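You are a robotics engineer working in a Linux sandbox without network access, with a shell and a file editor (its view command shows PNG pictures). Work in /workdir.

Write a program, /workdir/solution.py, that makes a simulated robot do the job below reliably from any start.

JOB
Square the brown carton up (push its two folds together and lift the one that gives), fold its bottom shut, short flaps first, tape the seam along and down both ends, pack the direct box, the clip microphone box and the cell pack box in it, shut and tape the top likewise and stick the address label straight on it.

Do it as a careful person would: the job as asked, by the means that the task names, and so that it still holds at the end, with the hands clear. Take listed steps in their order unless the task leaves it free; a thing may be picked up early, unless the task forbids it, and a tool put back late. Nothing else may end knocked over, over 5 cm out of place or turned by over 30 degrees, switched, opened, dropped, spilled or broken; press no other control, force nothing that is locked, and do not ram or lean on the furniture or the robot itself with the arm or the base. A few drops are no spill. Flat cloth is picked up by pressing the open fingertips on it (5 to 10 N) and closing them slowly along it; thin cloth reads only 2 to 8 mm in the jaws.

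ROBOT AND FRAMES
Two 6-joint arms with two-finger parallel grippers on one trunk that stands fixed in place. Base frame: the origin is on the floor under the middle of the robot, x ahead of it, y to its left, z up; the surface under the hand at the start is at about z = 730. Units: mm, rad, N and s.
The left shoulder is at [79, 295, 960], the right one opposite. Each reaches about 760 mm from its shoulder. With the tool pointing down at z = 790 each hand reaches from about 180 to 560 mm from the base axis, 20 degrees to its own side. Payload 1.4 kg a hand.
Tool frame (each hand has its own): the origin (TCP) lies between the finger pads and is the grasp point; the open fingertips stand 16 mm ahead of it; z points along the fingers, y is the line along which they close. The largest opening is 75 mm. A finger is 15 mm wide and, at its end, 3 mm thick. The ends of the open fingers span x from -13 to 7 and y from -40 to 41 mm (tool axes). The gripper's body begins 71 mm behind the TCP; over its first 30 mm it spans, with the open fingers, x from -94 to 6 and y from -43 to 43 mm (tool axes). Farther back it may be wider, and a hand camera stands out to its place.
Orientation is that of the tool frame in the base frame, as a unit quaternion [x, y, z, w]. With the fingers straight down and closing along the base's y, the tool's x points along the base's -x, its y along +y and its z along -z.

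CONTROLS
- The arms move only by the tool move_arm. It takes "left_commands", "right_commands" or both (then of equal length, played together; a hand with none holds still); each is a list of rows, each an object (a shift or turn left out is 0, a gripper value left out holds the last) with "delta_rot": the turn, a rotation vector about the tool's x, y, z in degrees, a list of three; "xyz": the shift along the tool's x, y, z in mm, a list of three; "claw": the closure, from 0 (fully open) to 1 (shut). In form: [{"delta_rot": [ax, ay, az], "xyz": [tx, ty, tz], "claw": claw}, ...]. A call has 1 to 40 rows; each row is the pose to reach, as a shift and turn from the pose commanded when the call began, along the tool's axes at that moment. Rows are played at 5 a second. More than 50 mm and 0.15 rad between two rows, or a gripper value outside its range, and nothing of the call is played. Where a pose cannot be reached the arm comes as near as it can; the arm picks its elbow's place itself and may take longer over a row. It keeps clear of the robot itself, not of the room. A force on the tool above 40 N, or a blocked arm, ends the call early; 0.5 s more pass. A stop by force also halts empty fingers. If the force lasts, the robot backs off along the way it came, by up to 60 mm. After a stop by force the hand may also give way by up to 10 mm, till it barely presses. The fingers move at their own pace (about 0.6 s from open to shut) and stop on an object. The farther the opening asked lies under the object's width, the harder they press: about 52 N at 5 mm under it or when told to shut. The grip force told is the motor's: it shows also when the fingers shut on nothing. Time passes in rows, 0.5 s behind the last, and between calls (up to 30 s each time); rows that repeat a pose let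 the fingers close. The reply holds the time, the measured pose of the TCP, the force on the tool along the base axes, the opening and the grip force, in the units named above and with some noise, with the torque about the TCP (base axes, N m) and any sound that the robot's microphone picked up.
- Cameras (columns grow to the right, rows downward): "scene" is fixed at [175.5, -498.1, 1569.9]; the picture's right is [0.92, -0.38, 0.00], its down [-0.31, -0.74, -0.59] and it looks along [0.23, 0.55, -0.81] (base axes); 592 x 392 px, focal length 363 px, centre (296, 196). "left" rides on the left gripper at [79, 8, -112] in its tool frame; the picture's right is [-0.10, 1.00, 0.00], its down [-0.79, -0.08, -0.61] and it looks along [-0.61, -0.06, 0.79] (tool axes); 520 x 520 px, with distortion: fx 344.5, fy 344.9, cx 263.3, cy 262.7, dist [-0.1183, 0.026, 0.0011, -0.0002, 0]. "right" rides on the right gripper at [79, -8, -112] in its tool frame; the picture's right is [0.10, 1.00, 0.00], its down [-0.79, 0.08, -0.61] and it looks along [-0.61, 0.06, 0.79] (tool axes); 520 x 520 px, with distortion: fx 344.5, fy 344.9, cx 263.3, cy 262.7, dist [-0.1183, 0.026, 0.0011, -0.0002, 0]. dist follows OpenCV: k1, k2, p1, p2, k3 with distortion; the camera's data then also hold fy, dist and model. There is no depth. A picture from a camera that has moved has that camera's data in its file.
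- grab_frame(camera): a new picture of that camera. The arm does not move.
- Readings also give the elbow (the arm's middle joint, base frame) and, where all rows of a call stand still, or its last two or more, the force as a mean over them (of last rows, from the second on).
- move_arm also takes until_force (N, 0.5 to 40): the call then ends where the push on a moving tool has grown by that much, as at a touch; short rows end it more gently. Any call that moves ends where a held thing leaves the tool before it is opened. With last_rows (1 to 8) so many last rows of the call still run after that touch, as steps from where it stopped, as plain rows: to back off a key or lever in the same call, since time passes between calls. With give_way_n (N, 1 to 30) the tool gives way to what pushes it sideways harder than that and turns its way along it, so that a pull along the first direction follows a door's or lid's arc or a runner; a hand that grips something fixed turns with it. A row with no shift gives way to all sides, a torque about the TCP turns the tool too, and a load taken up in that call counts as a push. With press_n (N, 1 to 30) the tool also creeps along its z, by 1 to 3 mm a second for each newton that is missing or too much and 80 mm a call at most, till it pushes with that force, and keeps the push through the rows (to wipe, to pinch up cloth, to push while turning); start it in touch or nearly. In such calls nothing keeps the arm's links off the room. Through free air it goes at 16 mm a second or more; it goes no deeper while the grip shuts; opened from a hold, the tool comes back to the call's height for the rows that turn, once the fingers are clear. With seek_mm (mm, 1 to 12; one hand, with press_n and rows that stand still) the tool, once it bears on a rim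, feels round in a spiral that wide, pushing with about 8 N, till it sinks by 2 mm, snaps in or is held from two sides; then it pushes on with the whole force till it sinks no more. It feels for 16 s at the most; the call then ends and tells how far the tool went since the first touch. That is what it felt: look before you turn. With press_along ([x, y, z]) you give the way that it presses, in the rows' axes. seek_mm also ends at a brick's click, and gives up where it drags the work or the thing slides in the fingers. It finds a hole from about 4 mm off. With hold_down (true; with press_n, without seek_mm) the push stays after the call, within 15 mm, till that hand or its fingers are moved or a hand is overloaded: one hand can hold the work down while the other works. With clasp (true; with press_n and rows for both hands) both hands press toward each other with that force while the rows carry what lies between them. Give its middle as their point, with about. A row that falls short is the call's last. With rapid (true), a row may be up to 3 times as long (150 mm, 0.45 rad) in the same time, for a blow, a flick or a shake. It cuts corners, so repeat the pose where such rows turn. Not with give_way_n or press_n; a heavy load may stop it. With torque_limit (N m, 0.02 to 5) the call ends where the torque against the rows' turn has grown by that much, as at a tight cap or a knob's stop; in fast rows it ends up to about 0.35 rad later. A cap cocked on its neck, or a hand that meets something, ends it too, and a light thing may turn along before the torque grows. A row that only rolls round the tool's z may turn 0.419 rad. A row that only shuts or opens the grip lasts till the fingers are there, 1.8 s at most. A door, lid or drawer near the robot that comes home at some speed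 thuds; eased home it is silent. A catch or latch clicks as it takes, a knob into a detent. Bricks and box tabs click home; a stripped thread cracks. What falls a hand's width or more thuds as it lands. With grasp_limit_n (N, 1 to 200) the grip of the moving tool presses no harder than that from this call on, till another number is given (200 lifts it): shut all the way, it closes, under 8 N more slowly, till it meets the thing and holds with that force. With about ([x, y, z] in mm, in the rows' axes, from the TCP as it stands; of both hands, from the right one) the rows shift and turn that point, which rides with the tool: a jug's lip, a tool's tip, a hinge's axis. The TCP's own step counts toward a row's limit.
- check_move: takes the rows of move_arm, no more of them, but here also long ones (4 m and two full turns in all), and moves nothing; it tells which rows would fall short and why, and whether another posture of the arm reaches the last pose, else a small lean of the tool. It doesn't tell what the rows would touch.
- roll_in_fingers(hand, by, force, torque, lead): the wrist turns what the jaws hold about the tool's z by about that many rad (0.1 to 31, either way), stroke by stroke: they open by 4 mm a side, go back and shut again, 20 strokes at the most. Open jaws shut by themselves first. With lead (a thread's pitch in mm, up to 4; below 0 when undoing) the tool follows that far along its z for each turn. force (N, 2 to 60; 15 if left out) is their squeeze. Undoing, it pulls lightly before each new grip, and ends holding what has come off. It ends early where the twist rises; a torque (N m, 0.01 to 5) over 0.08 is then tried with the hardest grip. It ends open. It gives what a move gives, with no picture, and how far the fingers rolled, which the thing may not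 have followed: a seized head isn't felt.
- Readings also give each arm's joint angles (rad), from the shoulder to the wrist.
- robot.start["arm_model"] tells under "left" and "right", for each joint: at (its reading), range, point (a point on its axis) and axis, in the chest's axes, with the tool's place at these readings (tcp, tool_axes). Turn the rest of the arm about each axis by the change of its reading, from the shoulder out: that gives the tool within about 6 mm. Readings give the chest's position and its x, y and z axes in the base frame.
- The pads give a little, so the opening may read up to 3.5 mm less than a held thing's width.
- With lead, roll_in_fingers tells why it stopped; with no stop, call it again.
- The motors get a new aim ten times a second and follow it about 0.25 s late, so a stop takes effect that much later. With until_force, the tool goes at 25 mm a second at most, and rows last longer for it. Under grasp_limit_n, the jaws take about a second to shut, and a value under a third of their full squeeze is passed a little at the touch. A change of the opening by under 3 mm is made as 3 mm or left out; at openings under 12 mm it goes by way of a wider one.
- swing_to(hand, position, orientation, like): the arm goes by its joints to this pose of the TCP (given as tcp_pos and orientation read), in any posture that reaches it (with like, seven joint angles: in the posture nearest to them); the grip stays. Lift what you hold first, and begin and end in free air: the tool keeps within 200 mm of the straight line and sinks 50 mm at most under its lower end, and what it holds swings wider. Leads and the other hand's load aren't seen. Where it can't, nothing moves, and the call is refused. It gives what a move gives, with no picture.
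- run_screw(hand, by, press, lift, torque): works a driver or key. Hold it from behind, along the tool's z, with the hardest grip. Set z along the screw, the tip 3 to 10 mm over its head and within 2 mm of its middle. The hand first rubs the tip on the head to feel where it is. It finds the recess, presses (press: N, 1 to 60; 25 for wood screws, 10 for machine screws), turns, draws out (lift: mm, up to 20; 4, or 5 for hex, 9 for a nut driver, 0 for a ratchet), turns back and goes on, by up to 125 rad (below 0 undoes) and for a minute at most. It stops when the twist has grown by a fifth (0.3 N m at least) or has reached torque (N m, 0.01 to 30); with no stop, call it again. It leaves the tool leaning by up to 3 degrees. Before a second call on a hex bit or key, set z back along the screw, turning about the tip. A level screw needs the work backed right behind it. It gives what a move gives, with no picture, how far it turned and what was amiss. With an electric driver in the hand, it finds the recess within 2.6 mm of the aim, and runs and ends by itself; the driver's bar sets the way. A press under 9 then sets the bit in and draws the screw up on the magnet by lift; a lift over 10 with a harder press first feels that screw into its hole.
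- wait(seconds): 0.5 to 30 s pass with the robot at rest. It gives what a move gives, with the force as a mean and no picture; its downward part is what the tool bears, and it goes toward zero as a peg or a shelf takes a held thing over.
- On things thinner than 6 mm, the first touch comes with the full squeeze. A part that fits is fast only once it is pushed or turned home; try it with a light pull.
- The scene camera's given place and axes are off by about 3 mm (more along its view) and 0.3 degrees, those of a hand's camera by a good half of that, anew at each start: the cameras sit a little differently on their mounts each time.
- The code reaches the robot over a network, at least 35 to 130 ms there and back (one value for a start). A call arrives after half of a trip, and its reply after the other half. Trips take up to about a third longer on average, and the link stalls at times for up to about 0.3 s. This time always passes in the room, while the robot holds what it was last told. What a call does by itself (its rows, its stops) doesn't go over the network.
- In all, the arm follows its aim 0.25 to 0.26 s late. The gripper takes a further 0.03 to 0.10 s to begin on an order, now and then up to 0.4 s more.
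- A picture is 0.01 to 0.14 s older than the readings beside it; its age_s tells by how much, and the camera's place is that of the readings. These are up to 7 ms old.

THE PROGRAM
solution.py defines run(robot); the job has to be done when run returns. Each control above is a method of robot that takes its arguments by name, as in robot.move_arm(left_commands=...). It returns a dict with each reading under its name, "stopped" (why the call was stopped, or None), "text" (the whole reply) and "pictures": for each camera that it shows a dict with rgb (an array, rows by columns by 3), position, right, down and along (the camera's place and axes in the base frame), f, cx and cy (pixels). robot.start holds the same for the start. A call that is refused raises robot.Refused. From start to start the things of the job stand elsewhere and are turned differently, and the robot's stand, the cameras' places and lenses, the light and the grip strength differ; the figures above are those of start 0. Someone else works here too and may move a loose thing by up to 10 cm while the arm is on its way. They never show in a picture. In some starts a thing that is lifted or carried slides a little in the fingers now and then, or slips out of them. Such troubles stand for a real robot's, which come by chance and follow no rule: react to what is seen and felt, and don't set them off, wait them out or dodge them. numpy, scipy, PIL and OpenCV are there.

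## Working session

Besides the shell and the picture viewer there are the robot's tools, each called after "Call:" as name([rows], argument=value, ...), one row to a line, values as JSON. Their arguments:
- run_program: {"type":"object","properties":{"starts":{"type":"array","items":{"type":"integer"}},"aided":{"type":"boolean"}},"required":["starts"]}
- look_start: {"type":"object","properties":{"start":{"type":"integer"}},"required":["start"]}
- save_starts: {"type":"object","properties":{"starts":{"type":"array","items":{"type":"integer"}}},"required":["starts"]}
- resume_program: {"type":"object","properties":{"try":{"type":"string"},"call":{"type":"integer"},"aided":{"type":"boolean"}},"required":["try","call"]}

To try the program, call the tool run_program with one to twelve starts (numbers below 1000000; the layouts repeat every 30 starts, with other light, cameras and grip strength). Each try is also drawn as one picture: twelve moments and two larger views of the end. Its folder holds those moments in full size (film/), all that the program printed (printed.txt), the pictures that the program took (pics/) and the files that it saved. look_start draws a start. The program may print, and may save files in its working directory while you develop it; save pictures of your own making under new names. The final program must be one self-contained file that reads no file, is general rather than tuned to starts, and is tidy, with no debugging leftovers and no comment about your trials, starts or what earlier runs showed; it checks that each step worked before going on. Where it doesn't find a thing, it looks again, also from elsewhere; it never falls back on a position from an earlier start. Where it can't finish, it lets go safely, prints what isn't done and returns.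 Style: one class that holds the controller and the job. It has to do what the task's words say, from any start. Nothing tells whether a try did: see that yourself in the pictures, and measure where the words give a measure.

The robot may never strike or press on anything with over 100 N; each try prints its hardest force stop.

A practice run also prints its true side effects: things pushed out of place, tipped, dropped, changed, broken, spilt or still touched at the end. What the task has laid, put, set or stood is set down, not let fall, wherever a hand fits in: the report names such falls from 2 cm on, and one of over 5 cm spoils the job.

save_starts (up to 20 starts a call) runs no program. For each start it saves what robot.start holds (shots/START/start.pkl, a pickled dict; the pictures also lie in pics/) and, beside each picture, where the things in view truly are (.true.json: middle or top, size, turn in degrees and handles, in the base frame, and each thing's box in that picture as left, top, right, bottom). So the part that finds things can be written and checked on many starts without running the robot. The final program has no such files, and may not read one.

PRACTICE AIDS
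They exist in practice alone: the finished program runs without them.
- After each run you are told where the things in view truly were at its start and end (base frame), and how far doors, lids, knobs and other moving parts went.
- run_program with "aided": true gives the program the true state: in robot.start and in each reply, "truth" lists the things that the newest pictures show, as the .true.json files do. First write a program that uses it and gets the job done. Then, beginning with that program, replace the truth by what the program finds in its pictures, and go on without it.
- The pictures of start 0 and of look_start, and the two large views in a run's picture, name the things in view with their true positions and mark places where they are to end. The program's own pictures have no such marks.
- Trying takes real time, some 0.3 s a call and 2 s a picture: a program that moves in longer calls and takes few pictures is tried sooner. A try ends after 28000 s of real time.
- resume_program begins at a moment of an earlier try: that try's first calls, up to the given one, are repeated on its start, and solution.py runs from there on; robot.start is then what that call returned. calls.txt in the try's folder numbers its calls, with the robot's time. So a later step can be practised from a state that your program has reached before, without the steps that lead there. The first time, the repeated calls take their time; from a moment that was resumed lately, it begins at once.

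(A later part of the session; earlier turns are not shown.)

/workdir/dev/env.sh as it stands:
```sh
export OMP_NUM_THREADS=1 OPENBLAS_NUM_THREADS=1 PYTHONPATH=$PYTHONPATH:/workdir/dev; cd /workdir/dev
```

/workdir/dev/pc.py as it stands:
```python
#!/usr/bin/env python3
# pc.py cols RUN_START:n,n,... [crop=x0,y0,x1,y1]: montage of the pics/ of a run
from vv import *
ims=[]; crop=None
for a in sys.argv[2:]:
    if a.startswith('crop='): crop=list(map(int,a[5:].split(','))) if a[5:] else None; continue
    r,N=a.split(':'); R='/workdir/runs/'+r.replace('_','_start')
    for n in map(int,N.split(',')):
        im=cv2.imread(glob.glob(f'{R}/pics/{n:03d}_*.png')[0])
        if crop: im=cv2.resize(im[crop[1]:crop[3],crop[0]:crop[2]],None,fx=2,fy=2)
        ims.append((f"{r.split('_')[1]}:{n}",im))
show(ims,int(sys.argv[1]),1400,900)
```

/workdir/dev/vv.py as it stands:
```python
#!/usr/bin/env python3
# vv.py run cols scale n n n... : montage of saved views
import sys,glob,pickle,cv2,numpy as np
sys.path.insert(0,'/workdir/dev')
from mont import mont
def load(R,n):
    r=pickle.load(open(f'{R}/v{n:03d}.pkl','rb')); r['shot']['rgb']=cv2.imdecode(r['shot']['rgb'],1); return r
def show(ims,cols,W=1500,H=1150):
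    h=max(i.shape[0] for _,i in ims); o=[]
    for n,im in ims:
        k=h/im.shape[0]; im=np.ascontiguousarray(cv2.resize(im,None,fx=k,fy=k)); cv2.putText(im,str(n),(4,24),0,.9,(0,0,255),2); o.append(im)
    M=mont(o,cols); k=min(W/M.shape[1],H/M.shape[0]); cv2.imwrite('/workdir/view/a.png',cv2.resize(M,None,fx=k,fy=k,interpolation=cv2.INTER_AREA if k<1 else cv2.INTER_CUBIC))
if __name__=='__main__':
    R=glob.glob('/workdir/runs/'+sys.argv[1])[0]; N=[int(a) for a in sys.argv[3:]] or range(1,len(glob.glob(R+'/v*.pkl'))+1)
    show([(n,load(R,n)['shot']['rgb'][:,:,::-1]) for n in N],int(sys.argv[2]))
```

View /workdir/runs/097_start118/film.png

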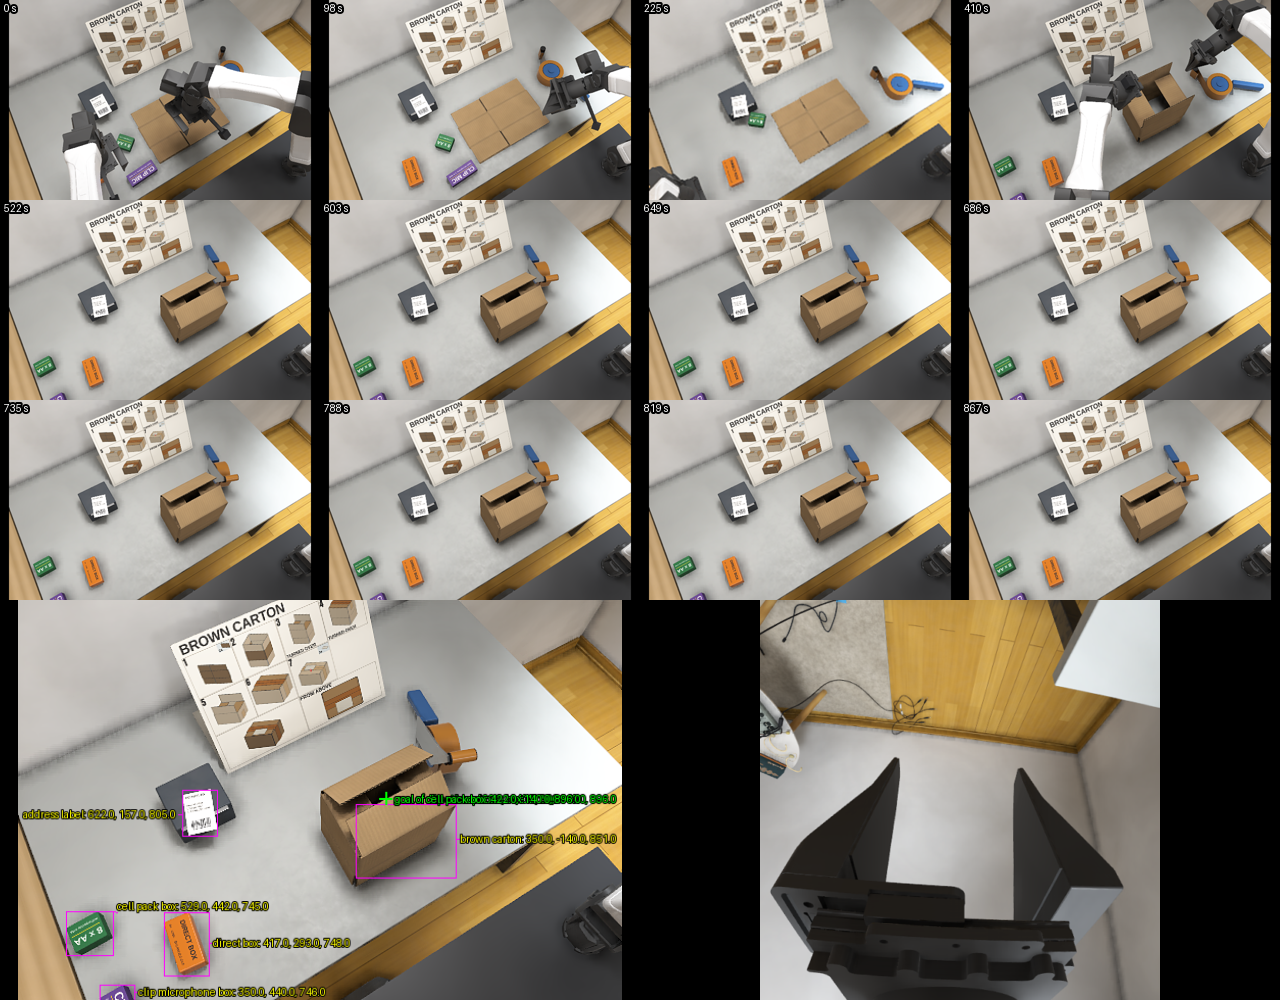

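View /workdir/runs/097_start113/film.png

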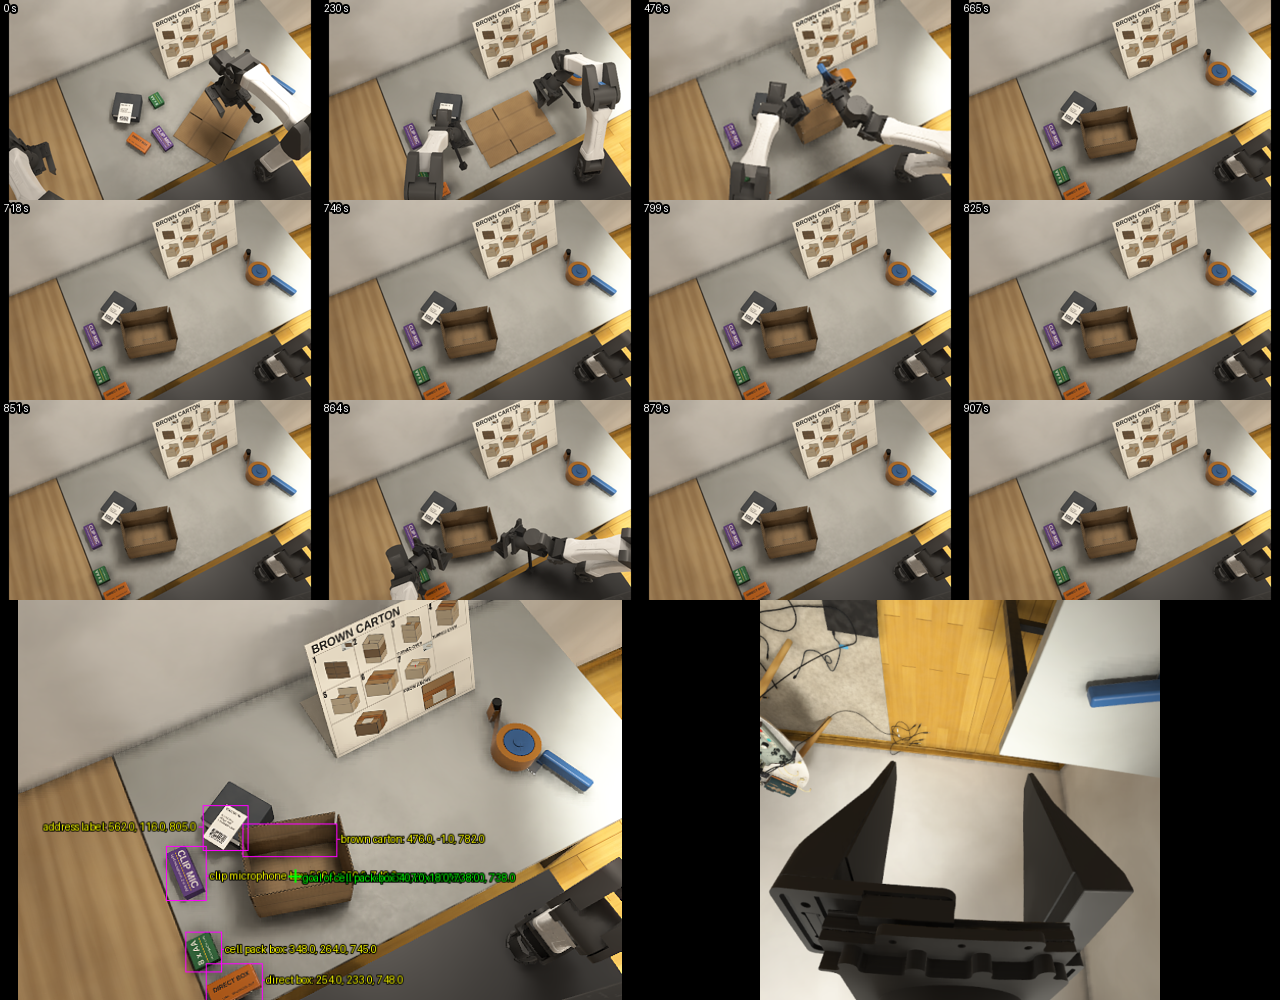

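```bash
cd /workdir; ls; ls runs | tail -15; wc -l src/*.py
```

```text
dev
job_all.py
last
pics
runs
shots
solution.py
src
src_bak1
src_bak2
src_bak3
src_bak4
start0
view
S_start62
S_start63
S_start64
S_start65
S_start67
S_start68
S_start69
S_start70
S_start71
S_start72
S_start73
S_start75
S_start78
S_start80
S_start85
   305 src/a_geometry.py
    99 src/a_pictures.py
   129 src/a_poses.py
   368 src/b_motion.py
   437 src/c_vision.py
   169 src/d_stations.py
   413 src/e_handling.py
   311 src/f_carton.py
   121 src/g_tape.py
   181 src/h_pack.py
    81 src/i_work.py
     4 src/z_run.py
  2618 total
```

```bash
cd /workdir; for s in 111 113 118; do echo "== $s"; cat runs/097_start$s/printed.txt | cut -c1-220 | head -40; done
```

```text
== 111
Trying to make room: the cell pack box does not follow the fingertips.
Trying to make room: the cell pack box does not follow the fingertips.
Trying to make room: the cell pack box does not follow the fingertips.
Trying to stick the label on: the label has stayed on the feeder.
Trying to stick the label on: the label has stayed on the feeder.
Trying to stick the label on: the label has stayed on the feeder.
Trying to stick the label on: the label has stayed on the feeder.
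Trying to stick the label on: the label has stayed on the feeder.
Trying to stick the label on: the label has stayed on the feeder.
Trying to stick the label on: the label has stayed on the feeder.
Trying to stick the label on: the label has stayed on the feeder.
Trying to stick the label on: the label has stayed on the feeder.
Trying to stick the label on: the label has stayed on the feeder.
Not done: stick the label on.
== 113
Trying to pack the boxes: the right hand has not come to its aim.
Trying to pack the boxes: the right hand has not come to its aim.
Trying to pack the boxes: the right hand has not come to its aim.
Trying to pack the boxes: the right hand has not come to its aim.
Trying to pack the boxes: the right hand has not come to its aim.
Trying to pack the boxes: the right hand has not come to its aim.
Trying to pack the boxes: the right hand has not come to its aim.
Trying to pack the boxes: the right hand has not come to its aim.
Trying to pack the boxes: the right hand has not come to its aim.
Trying to pack the boxes: the right hand has not come to its aim.
Not done: pack the boxes; shut and tape the top; stick the label on.
== 118
Trying to make room: the fingers have missed the cell pack box.
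Trying to shut and tape the bottom: a move was stopped: stopped in row 21 (right hand): the held thing left the tool; the commanded pose is now the measured one.
Trying to shut and tape the bottom: the gun is not to be seen.
Trying to shut and tape the bottom: the gun is not to be seen.
Trying to shut and tape the bottom: the gun is not to be seen.
Trying to shut and tape the bottom: the gun is not to be seen.
Trying to shut and tape the bottom: the gun is not to be seen.
Trying to shut and tape the bottom: the gun is not to be seen.
Trying to shut and tape the bottom: the gun is not to be seen.
Trying to shut and tape the bottom: the gun is not to be seen.
Trying to shut and tape the bottom: the gun is not to be seen.
Trying to put the tape gun back: the gun is not to be seen.
Trying to put the tape gun back: the gun is not to be seen.
Trying to put the tape gun back: the gun is not to be seen.
Trying to put the tape gun back: the gun is not to be seen.
Trying to put the tape gun back: the gun is not to be seen.
Trying to put the tape gun back: the gun is not to be seen.
Trying to put the tape gun back: the gun is not to be seen.
Trying to put the tape gun back: the gun is not to be seen.
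Trying to put the tape gun back: the gun is not to be seen.
Trying to put the tape gun back: the gun is not to be seen.
Not done: shut and tape the bottom; turn the carton upright; pack the boxes; shut and tape the top; stick the label on; put the tape gun back.
```

```bash
cd /workdir; cat src/h_pack.py src/i_work.py src/d_stations.py
```

```text
    # ---------------------------------------------------------------------------------------------- packing

    def in_carton(self, name):
        """Whether the left hand's camera sees a box's colour in the open carton, whose shade looks dark orange."""
        c, Y = self.frame()
        self.travel('left', shifted(self.packing_pose('direct box', c, Y, 185)[0], 20 * UP), hold=2)
        view = self.picture('left')
        opening = np.zeros_like(view.hidden)
        paint(opening, view, corners(part(c + 47 * UP, (66, 96, 1), Y)))
        colour = self.things[name].colour
        shown = tint(view, colour) * (view.hsv[..., 2] > (0.5 if colour == 'orange' else 0))
        return shown[opening > view.hidden].mean() > 0.015

    def pack_box(self, name):
        box = self.things[name]
        grips, girth = self.packing_grips(box), 2 * box.parts[0].half[1]
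        if self.grip_ease('left', box, grips, girth + 20).argmax():
            box.R = box.R @ rz(180)
        box = self.take('left', name, grips[0], girth, 18)

        def at(up, ahead=0):
            pose, place = self.packing_pose(name, *self.frame(), up)
            return place[0] - pose[1] @ box.grip[0] + ahead * self.frame()[1][:, 0], pose[1]

        self.approach('carton', lambda: {'left': self.bearing_load('left', at(185))}, {})
        self.check_grip('left')
        self.move({'left': [self.bearing_load('left', at(up)) for up in (140, 95)]})
        if self.jumbled:
            self.move({'left': self.bearing_load('left', at(62))}, step=15, hold=2)
            self.feel('left', -UP, (0, 0, 0), 80)
        else:
            # A finger that has come down on the neighbouring box is moved off it.
            for ahead in (0, 6, 11):
                self.move({'left': self.bearing_load('left', at(14, ahead))}, step=15, hold=2)
                self.move({'left': at(6, ahead)}, step=5, hold=1)
                if self.pose('left')[0][2] < at(13)[0][2]:
                    break
        self.grip('left', girth + 6)
        self.packed.append(name)
        box.holder = None
        box.p, box.R = self.packing_pose(name, *self.frame(), 0)[1][0], self.frame()[1] @ rz(90)
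        self.move({'left': at(70 if self.jumbled else 35)}, step=15)
        if name == 'direct box' and not self.jumbled:
            self.nudge(box)
        self.move({'left': [at(up) for up in (95, 140, 185)]}, hold=1)
        if not self.in_carton(name):
            self.packed.remove(name)
            self.mislaid.add(name)
            raise RuntimeError(f'the {name} is not in the carton')

    def nudge(self, box):
        """Pushes the first box against the near wall of the carton."""
        c, Y = self.frame()

        def at(x, up, lean):
            return tip_at(c + Y @ vec(x, -6, up - 45), Y @ ry(lean) @ rx(-3) @ rz(-90) @ DOWN)

        self.grip('left', 0)
        self.move({'left': [at(28, 52, -10), at(28, 25, -10), at(-19, 25, 6)]}, step=10, hold=1)
        self.move({'left': at(0, 50, 0)}, step=15)
        box.p = level(c + Y @ vec(-44, PACKING[box.name][0][1], 0), box.p[2])

    def pack(self):
        self.review()
        for name in BOXES:
            if name not in self.packed:
                self.park_boxes()
                if self.things['carton'].shape[TOP:TOP + 2].min() > -15:
                    self.bring('pack')
                if self.things['carton'].shape[TOP:TOP + 2].max() > -15:
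                    self.bend_flaps_out()
                self.pack_box(name)

    # -------------------------------------------------------------------------------------------- labelling

    def label_pick(self, hold, depth, up):
        """The left tool's pose with its fingertips so far in from the free end of the label on the feeder."""
        feeder = self.things['feeder']
        end = LABEL_ON_FEEDER - vec(0, LABEL[0].half[1] - depth, -up)
        return tip_at(feeder.p + feeder.R @ end, feeder.R @ rz(180) @ label_axes(*hold))

    def label_lay(self, hold, y, up):
        c, Y = self.frame()
        return tip_at(c + Y @ vec(LABEL_ASIDE, y, 53 + up), Y @ label_axes(60, *hold[1:]))

    def label_hold(self):
        """The pitch, skew and flip of the best way to pinch the label."""
        plans = []
        for hold in itertools.product((72, 80, 64, 56), range(-45, 46, 15), (0, 1)):
            pick = [self.label_pick(hold, *at) for at in ((-25, 20), (13, 0), (-10, 80))]
            lay = [self.label_lay(hold, *at) for at in ((31, 12), (30, 90), (80, 40))]
            ease = min(*self.ease('left', pick, 26, ['feeder']), *self.ease('left', lay, 10, ['carton', *BOXES]))
            plans.append((min(ease, 15) - 0.06 * abs(hold[1]) - 0.15 * abs(hold[0] - 72), hold))
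        return max(plans)[1]

    def dab(self, y, force, up=0):
        """The right hand's aim for pressing on the label."""
        c, Y = self.frame()
        point = c + Y @ vec(LABEL_ASIDE, y, 53 + up)
        return self.pushing('right', tip_at(point, Y @ ry(-10) @ rx(30) @ DOWN), (point, -force * UP))

    def label_on_feeder(self, cameras):
        views, R = [self.picture(camera) for camera in cameras], self.things['feeder'].R
        return self.label_brightness(views, R) > 1.45 * max(self.label_brightness(views, R @ rz(180)), 0.5)

    def pick_label(self):
        """Pinches the free end of the label and draws it off the feeder."""
        hold = self.hold = self.label_hold()
        self.approach('feeder', lambda: {'left': self.label_pick(hold, -30, 25)}, {'left': 26})
        if not self.label_on_feeder(['scene', 'left']):
            place = self.things['feeder'].p
            self.find_feeder(self.views_around(place), place - 130, place + 130)
            raise RuntimeError('the label is not where it was')
        self.move({'left': self.label_pick(hold, -15, 0)}, hold=1)
        lead = self.settle('left', self.label_pick(hold, -15, 0))
        self.move({'left': shifted(self.label_pick(hold, 13, 0), lead)}, step=6, hold=2)
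        self.grip('left', 0, grasp_limit_n=200)
        self.move({'left': [self.label_pick(hold, *at) for at in ((13, 15), (10, 45), (0, 70), (-10, 100))]}, step=5)
        label = self.things['label'] = new_thing('label', 'pale', LABEL, 0)
        pinch = tip_at(np.zeros(3), label_axes(90, *hold[1:]))
        label.holder, label.grip = 'left', compose(invert(pinch), (vec(0, -32, 0), np.eye(3)))

    def lay_label(self):
        """Lays the label along the seam, and pins it with the right hand while the left one lets go."""
        def at(y, up, lead=0):
            return shifted(self.label_lay(self.hold, y, up), lead)

        self.approach('carton', lambda: {'left': at(30, 90)}, {})
        if self.label_on_feeder(['scene']):
            del self.things['label']
            raise RuntimeError('the label has stayed on the feeder')
        self.move({'left': at(31, 60)}, hold=1)
        lead = self.settle('left', at(31, 60))
        self.move({'left': at(31, 12, lead)}, step=5, hold=1)
        del self.things['label']
        self.labelled = True
        with self.keeping('left'):
            self.travel('right', self.dab(-60, 0, 60), 0)
        self.move({'right': self.dab(-25, 0, 12)})
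        self.move({'right': self.dab(-25, 5)}, step=4, hold=2)
        self.move({'left': at(31, 14, lead)}, width={'left': 10}, hold=3)
        self.move({'left': [at(42, 14, lead), at(70, 20, lead), at(90, 60, lead)]}, step=5)
        with self.keeping('right'):
            self.rest('left')
        self.move({'right': self.dab(-25, 0, 20)}, step=10)

    def label_on_carton(self):
        """The place and skew of the label on the carton's top, or None if there is none."""
        c, Y = self.frame()
        x, y = np.meshgrid(np.arange(-68.0, 69), np.arange(-98.0, 99))
        top = c + np.dstack([x, y, 0 * x + 53]) @ Y.T
        shown = np.array([self.shown(view, tint(view, 'pale'), top) for view in self.views_around(c + 53 * UP)])
        pale = (np.nansum(shown, 0) > 0.5 * np.isfinite(shown).sum(0)).astype(np.uint8)
        patches = cv2.findContours(cv2.morphologyEx(pale, cv2.MORPH_OPEN, np.ones((3, 3))), cv2.RETR_EXTERNAL,
                                   cv2.CHAIN_APPROX_SIMPLE)[0]
        patch = max(map(cv2.convexHull, patches), key=cv2.contourArea, default=None)
        if patch is None or cv2.contourArea(patch) < 2500:
            return None
        middle, _, angle = cv2.minAreaRect(patch)
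        return vec(*middle) - (68, 98), wrap(angle, 90)

    def label(self):
        """Sticks the label on the carton and presses it down along its length."""
        self.rest('right')
        if not self.labelled:
            if not self.load('left'):
                self.bring('tape')
                self.pick_label()
            self.lay_label()
        self.travel('right', self.dab(0, 0, 25), 0)
        for y in (0, 20, 38):
            self.move({'right': self.dab(y, 0, 20)})
            self.move({'right': self.dab(y, 5)}, step=5, hold=2)
            self.move({'right': self.dab(y, 0, 20)}, step=10)
        self.rest('right')
        found = self.label_on_carton()
        if found is None:
            self.labelled = False
            raise RuntimeError('the label is not on the carton')
        print(f'The label is {abs(found[1]):.0f} degrees off the line of the seam.')

    # ---------------------------------------------------------------------------------------------- the job

    def prepare(self):
        if not self.stations:
            self.choose_stations()
        self.ready_gun()
        self.park_boxes()

    def shut_bottom(self):
        self.turn_to(INVERTED)
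        self.bring('tape')
        self.shut()

    def finish(self):
        self.let_go()
        self.return_gun()
        self.rest(*HANDS)

    def let_go(self):
        """Takes the hands away from the work and sets down what they hold, but for the sticky label."""
        for hand in HANDS:
            self.anchor(hand)
            thing = self.load(hand)
            if thing and not self.holding(hand, thing.girth):
                self.grip(hand, opening_for(thing.name, thing.girth))
                thing.holder, thing.R = None, rz(bearing(thing.R[:, 0]))
                thing.p = level(thing.p, TABLE + thing.height)
                self.mislaid.add(thing.name)
            elif not thing and self.reply[hand + '_gripper_force'] > 4:
                self.grip(hand, self.reply[hand + '_width'] + 16)
            self.back_off(hand)
        for hand in HANDS:
            if self.load(hand) and self.load(hand).origin:
                self.set_down(hand, self.load(hand).origin)
            self.rest(hand)

    def recover(self):
        """Lets go after a mishap and finds out how things stand."""
        self.let_go()
        if 'carton' in self.things and self.stations:
            self.find_carton()
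            for name in sorted(self.mislaid):
                self.find_fallen(name)
                self.mislaid.remove(name)
            self.review()

    def steps(self):
        return [('find the things', self.survey),
                ('make room', self.prepare),
                ('square the carton', self.square),
                ('shut and tape the bottom', self.shut_bottom),
                ('turn the carton upright', lambda: self.turn_to(UPRIGHT)),
                ('pack the boxes', self.pack),
                ('shut and tape the top', self.shut),
                ('stick the label on', self.label)]

    def attempt(self, name, step):
        """Tries a step a few times; tells whether it got done."""
        for tried in range(10):
            try:
                if tried:
                    self.recover()
                step()
                return True
            except (RuntimeError, self.robot.Refused) as trouble:
                print(f'Trying to {name}: {trouble}.')
        return False

    def work(self):
        steps = self.steps()
        while steps and self.attempt(*steps[0]):
            steps.pop(0)
        if steps:
            self.attempt('let go', self.let_go)
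        if 'gun' in self.homes and not self.attempt('put the tape gun back', self.finish):
            steps.append(('put the tape gun back', self.finish))
        if steps:
            print('Not done: ' + '; '.join(name for name, _ in steps) + '.')
        else:
            print('The carton is packed, shut, taped and labelled.')

    # ---------------------------------------------------------------------------------- places to work at

    def frame(self):
        """The carton's middle and heading."""
        carton = self.things['carton']
        return carton.p, rz(bearing(carton.R[:, 0]) - 90)

    def posed_carton(self, turns, c, Y, shape):
        """A copy of the carton after so many quarter turns away from the robot."""
        carton = copy.copy(self.things['carton'])
        carton.p, carton.R, carton.shape = c, Y @ ry(90 * turns) @ ON_ITS_FRONT, vec(*shape)
        self.stand(carton)
        return carton

    def set_carton(self, turns, c, Y, shape):
        self.turns, self.things['carton'] = turns, self.posed_carton(turns, c, Y, shape)

    def on_table(self, points):
        """How far inside the table's front and left edges the outermost point lies."""
        local = (points - self.table.p) @ self.table.R
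        return np.minimum(local[..., 0], -local[..., 1]).min(-1)

    def ease(self, hand, poses, width, skip=(), load=None):
        """For each pose, the smaller of the arm's clearance and its slack."""
        q = self.inverse(hand, (np.array([p for p, _ in poses]), np.array([R for _, R in poses])))
        ease = slack(q)
        good = ease > -10
        if good.any():
            ease[good] = np.minimum(ease[good], self.clearance(hand, q[good], skip, width, load))
        return ease

    def rehearsal(self, station, c, Y):
        """The outermost tool poses (hand, poses, width, load) and the shapes of the carton in the work at a place."""
        gun = self.things['gun'], invert(GUN_WORK)
        keys, cartons = [], []

        def tipping(middle):
            keys.append(('right', [at_fork(middle, Y, 0, 58, depth, 5) for depth in (-35, 28)], 45, None))

        def sliding(middle):
            keys.extend((hand, [astride(hand, level(middle, z) + Y @ vec(-44, 0, 0), Y, 52, 42, 15)
                                for z in (800, 900)], WIDEST, None) for hand in HANDS)

        if station == 'square':
            tube = level(c, TABLE + 74) + Y @ vec(0, 70, 0)
            keys += [(hand, [at_fold(hand, c, Y, 10, z) for z in (4, 70)], FOLD_WIDTH[hand], None) for hand in HANDS]
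            keys.append(('right', [in_notch(tube + Y @ vec(0, -100, -70), Y, a)[0] for a in (60, 100, 135)], 60, None))
            tipping(tube)
            cartons = [self.posed_carton(LYING, c + Y @ vec(0, y, 0), Y, np.r_[shear, np.zeros(8)])
                       for y, shear in ((0, 2), (70, 90), (120, 135))]
        for turns in {'tape': STANDING, 'pack': [UPRIGHT]}.get(station, []):
            middle = level(c, STANDING[turns])
            cartons.append(self.posed_carton(turns, middle, Y, np.r_[90, [90 * (turns == UPRIGHT)] * 4, np.zeros(4)]))
            for hand in HANDS:
                folds = [on_short_flap(hand, middle, Y, *a)[0] for a in ((0, 56, 25), (90,), (145,))]
                if station == 'pack':
                    folds += [on_short_flap(hand, middle, Y, 0, 35, 65)[0], inside_short_flap(hand, middle, Y, 0)[0]]
                else:
                    folds += [on_long_flap(hand, middle, Y, *a)[0] for a in ((0, 56, 22), (90,))]
                keys.append((hand, folds, 0, None))
            if turns == UPRIGHT:
                sliding(middle)
            if station == 'tape':
                keys.append(('left', [on_both_flaps(middle, Y, 48)[0], over_the_gun(middle, Y, 0),
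                                      over_the_gun(middle, Y, 50)], 40, None))
                way = ((-150, -50, 80), (-116, -50, 80), (-86, 18, 76), (20, 12, 35), (88, 12, 3), (119, -55, 3),
                       (220, -55, 45))
                keys.append(('right', [compose(gun_at(middle, Y, vec(3, y, z), raised), GUN_WORK)
                                       for y, z, raised in way], 22, gun))
        if station == 'tape' or (station == 'turn' and self.turns == INVERTED):
            keys += [(hand, [astride(hand, level(c, 851) + Y @ vec(-44, 0, 0), Y, 62, 45, 15),
                             astride(hand, level(c, 848) + Y @ vec(15, 0, 0), Y, -10, 45, 15)], WIDEST, None)
                     for hand in HANDS]
        elif station == 'turn':
            tipping(level(c, TABLE + 74))
        if station == 'tape':
            tube = level(c, TABLE + 74) + Y @ vec(15, 0, 0)
            tipping(tube)
            keys.append(('right', [at_fork(level(c, STANDING[INVERTED] + 8), Y, 90, 0, 28)], 0, None))
            cartons.append(self.posed_carton(LYING_AGAIN, tube, Y, np.r_[90, [90] * 4, np.zeros(4)]))
        if station == 'slide':
            keys += [(hand, [self.clasping(hand, self.clasp_point(c, Y), Y, CLASP[self.turns][2], 0)], WIDEST, None)
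                     for hand in HANDS]
            cartons.append(self.posed_carton(self.turns, c, Y, self.things['carton'].shape))
        if station == 'pack':
            cartons.append(self.posed_carton(UPRIGHT, c, Y, np.r_[90, [90] * 4, -60, -60, 0, 0]))
            keys += [('left', [self.packing_pose(name, level(c, STANDING[UPRIGHT]), Y, up)[0] for up in (6, 95)],
                      60, None) for name in BOXES]
        return keys, cartons

    def comfort(self, station, c, Y, skip=()):
        """The least room, slack and support that a place offers for its work."""
        keys, cartons = self.rehearsal(station, c, Y)
        skip = ('table', 'carton', *BOXES, *skip)
        eases = [self.ease(hand, poses, width, skip + ('gun',) * bool(load), load).min()
                 for hand, poses, width, load in keys]
        for carton in cartons:
            eases += [gap_between(parts_of(carton), self.obstacles(skip)),
                      self.on_table(carton.p[None]) - (65 if station == 'square' else 55)]
        if station == 'pack':
            eases.append(self.on_table(c[None] + vec(0, 245, 0)))
        return min(eases)

    def best_place(self, station, wanted, skip=(), enough=18):
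        """The most comfortable place for a station, and of good ones the nearest to the wanted x, y and yaw."""
        @cache
        def worth(x):
            comfort = self.comfort(station, level(x, TABLE), rz(x[2]), skip)
            return min(comfort, enough) - 0.03 * np.linalg.norm((x - wanted) * (1, 1, 3))

        def climb(x):
            steps = [(*step, 0) for step in itertools.product((0, -1, 1), repeat=2)] + [(0, 0, 1 / 3), (0, 0, -1 / 3)]
            for size in (18, 18, 9, 9):
                x = max((tuple(x + size * vec(*step)) for step in steps), key=worth)
            return x

        starts = sorted((tuple(wanted + (dx, dy, 0)) for dx in (0, -36, 36) for dy in (0, -54, 54)), key=worth)
        best = max(map(climb, starts[-1 if worth(starts[-1]) > 10 else -3:]), key=worth)
        return level(best, TABLE), rz(best[2])

    def choose_stations(self):
        """Settles where the carton is squared, taped and packed; the gun and the boxes will make way."""
        self.stations['tape'] = self.best_place('tape', vec(440, -110, 3), ['gun'])
        self.stations['pack'] = self.best_place('pack', vec(410, 45, 0), ['gun'])
        self.stations['square'] = self.frame()
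        if self.comfort('square', *self.frame(), ['gun']) < 10:
            self.stations['square'] = self.best_place('square', vec(440, -160, 0), ['gun'], 25)

    def reserved(self, stations):
        """Balls that fill the room which the arms and the carton need at these stations."""
        balls, cartons = [], []
        for station in stations:
            keys, shapes = self.rehearsal(station, *self.stations[station])
            cartons += shapes
            for hand, poses, width, load in keys:
                for pose in poses:
                    q = self.inverse(hand, pose)
                    balls += [self.balls(hand, q, width, load)] if slack(q) > -12 else []
        if 'square' in stations:
            (a, A), (b, B), flat = self.frame(), self.stations['square'], self.things['carton'].shape
            spin = wrap(bearing(B[:, 0]) - bearing(A[:, 0]))
            cartons += [self.posed_carton(LYING, a + (b - a) * share, rz(spin * part_way) @ A, flat)
                        for share in (0, 1) for part_way in np.linspace(0, 1, 1 + int(abs(spin) / 15))]
        points = np.vstack([lattice(piece, 50) for carton in cartons for piece in parts_of(carton)])
        balls = np.vstack(balls + [np.c_[points, np.full(len(points), 8)]])
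        return balls[balls[:, 2] - balls[:, 3] < TABLE + 85]

    def room_for(self, thing, reserved):
        """How far a thing is from the reserved room, from all other things and from the table's edges."""
        pieces = parts_of(thing, hidden=True)
        points = np.vstack([lattice(piece, 30) for piece in pieces])
        others = self.obstacles(('table', 'carton', thing.name))
        return min(gaps(reserved, pieces), gaps(np.c_[points, np.zeros(len(points))], others) - 8,
                   self.on_table(points) + 8)

    def free_places(self, thing, reserved, xs, ys, yaws):
        """Copies of a thing at places on the table, each with its room, if it has any."""
        places = []
        for x, y in itertools.product(xs, ys):
            ball = vec(x, y, thing.p[2], 20)[None]
            if ball_gaps(ball, reserved) < 0 or self.on_table(ball[:, :3]) < 25:
                continue
            near = reserved[np.linalg.norm(reserved[:, :2] - (x, y), axis=1) < 260]
            for yaw in yaws:
                moved = copy.copy(thing)
                moved.p, moved.R = ball[0, :3], rz(yaw)
                places.append((self.room_for(moved, near if len(near) else reserved), moved))
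        return [place for place in places if place[0] > -10]
```

```bash
cd /workdir; . dev/env.sh; python3 pc.py 3 097_111:833,835,845,846,871,883; ls /workdir/runs/097_start111/pics | tail -5; grep -n "" /workdir/runs/097_start111/calls.txt | sed -n '825,850p' | cut -c1-200
```

```text
993_scene.png
994_left.json
994_left.png
995_right.json
995_right.png
825:825 1472.0 s move_arm
826:826 1472.0 s grab_frame
827:827 1472.1 s grab_frame
828:828 1472.2 s grab_frame
829:829 1473.8 s move_arm
830:830 1474.8 s move_arm
831:831 1476.7 s move_arm
832:832 1477.8 s move_arm
833:833 1479.4 s move_arm
834:834 1481.0 s move_arm
835:835 1481.0 s grab_frame
836:836 1481.1 s grab_frame
837:837 1481.2 s grab_frame
838:838 1485.3 s move_arm
839:839 1489.7 s move_arm
840:840 1489.8 s grab_frame
841:841 1489.8 s grab_frame
842:842 1490.3 s grab_frame
843:843 1490.3 s grab_frame
844:844 1491.5 s move_arm
845:845 1492.5 s move_arm
846:846 1493.5 s move_arm
847:847 1494.4 s move_arm
848:848 1496.4 s move_arm
849:849 1497.7 s move_arm
850:850 1503.7 s move_arm
```

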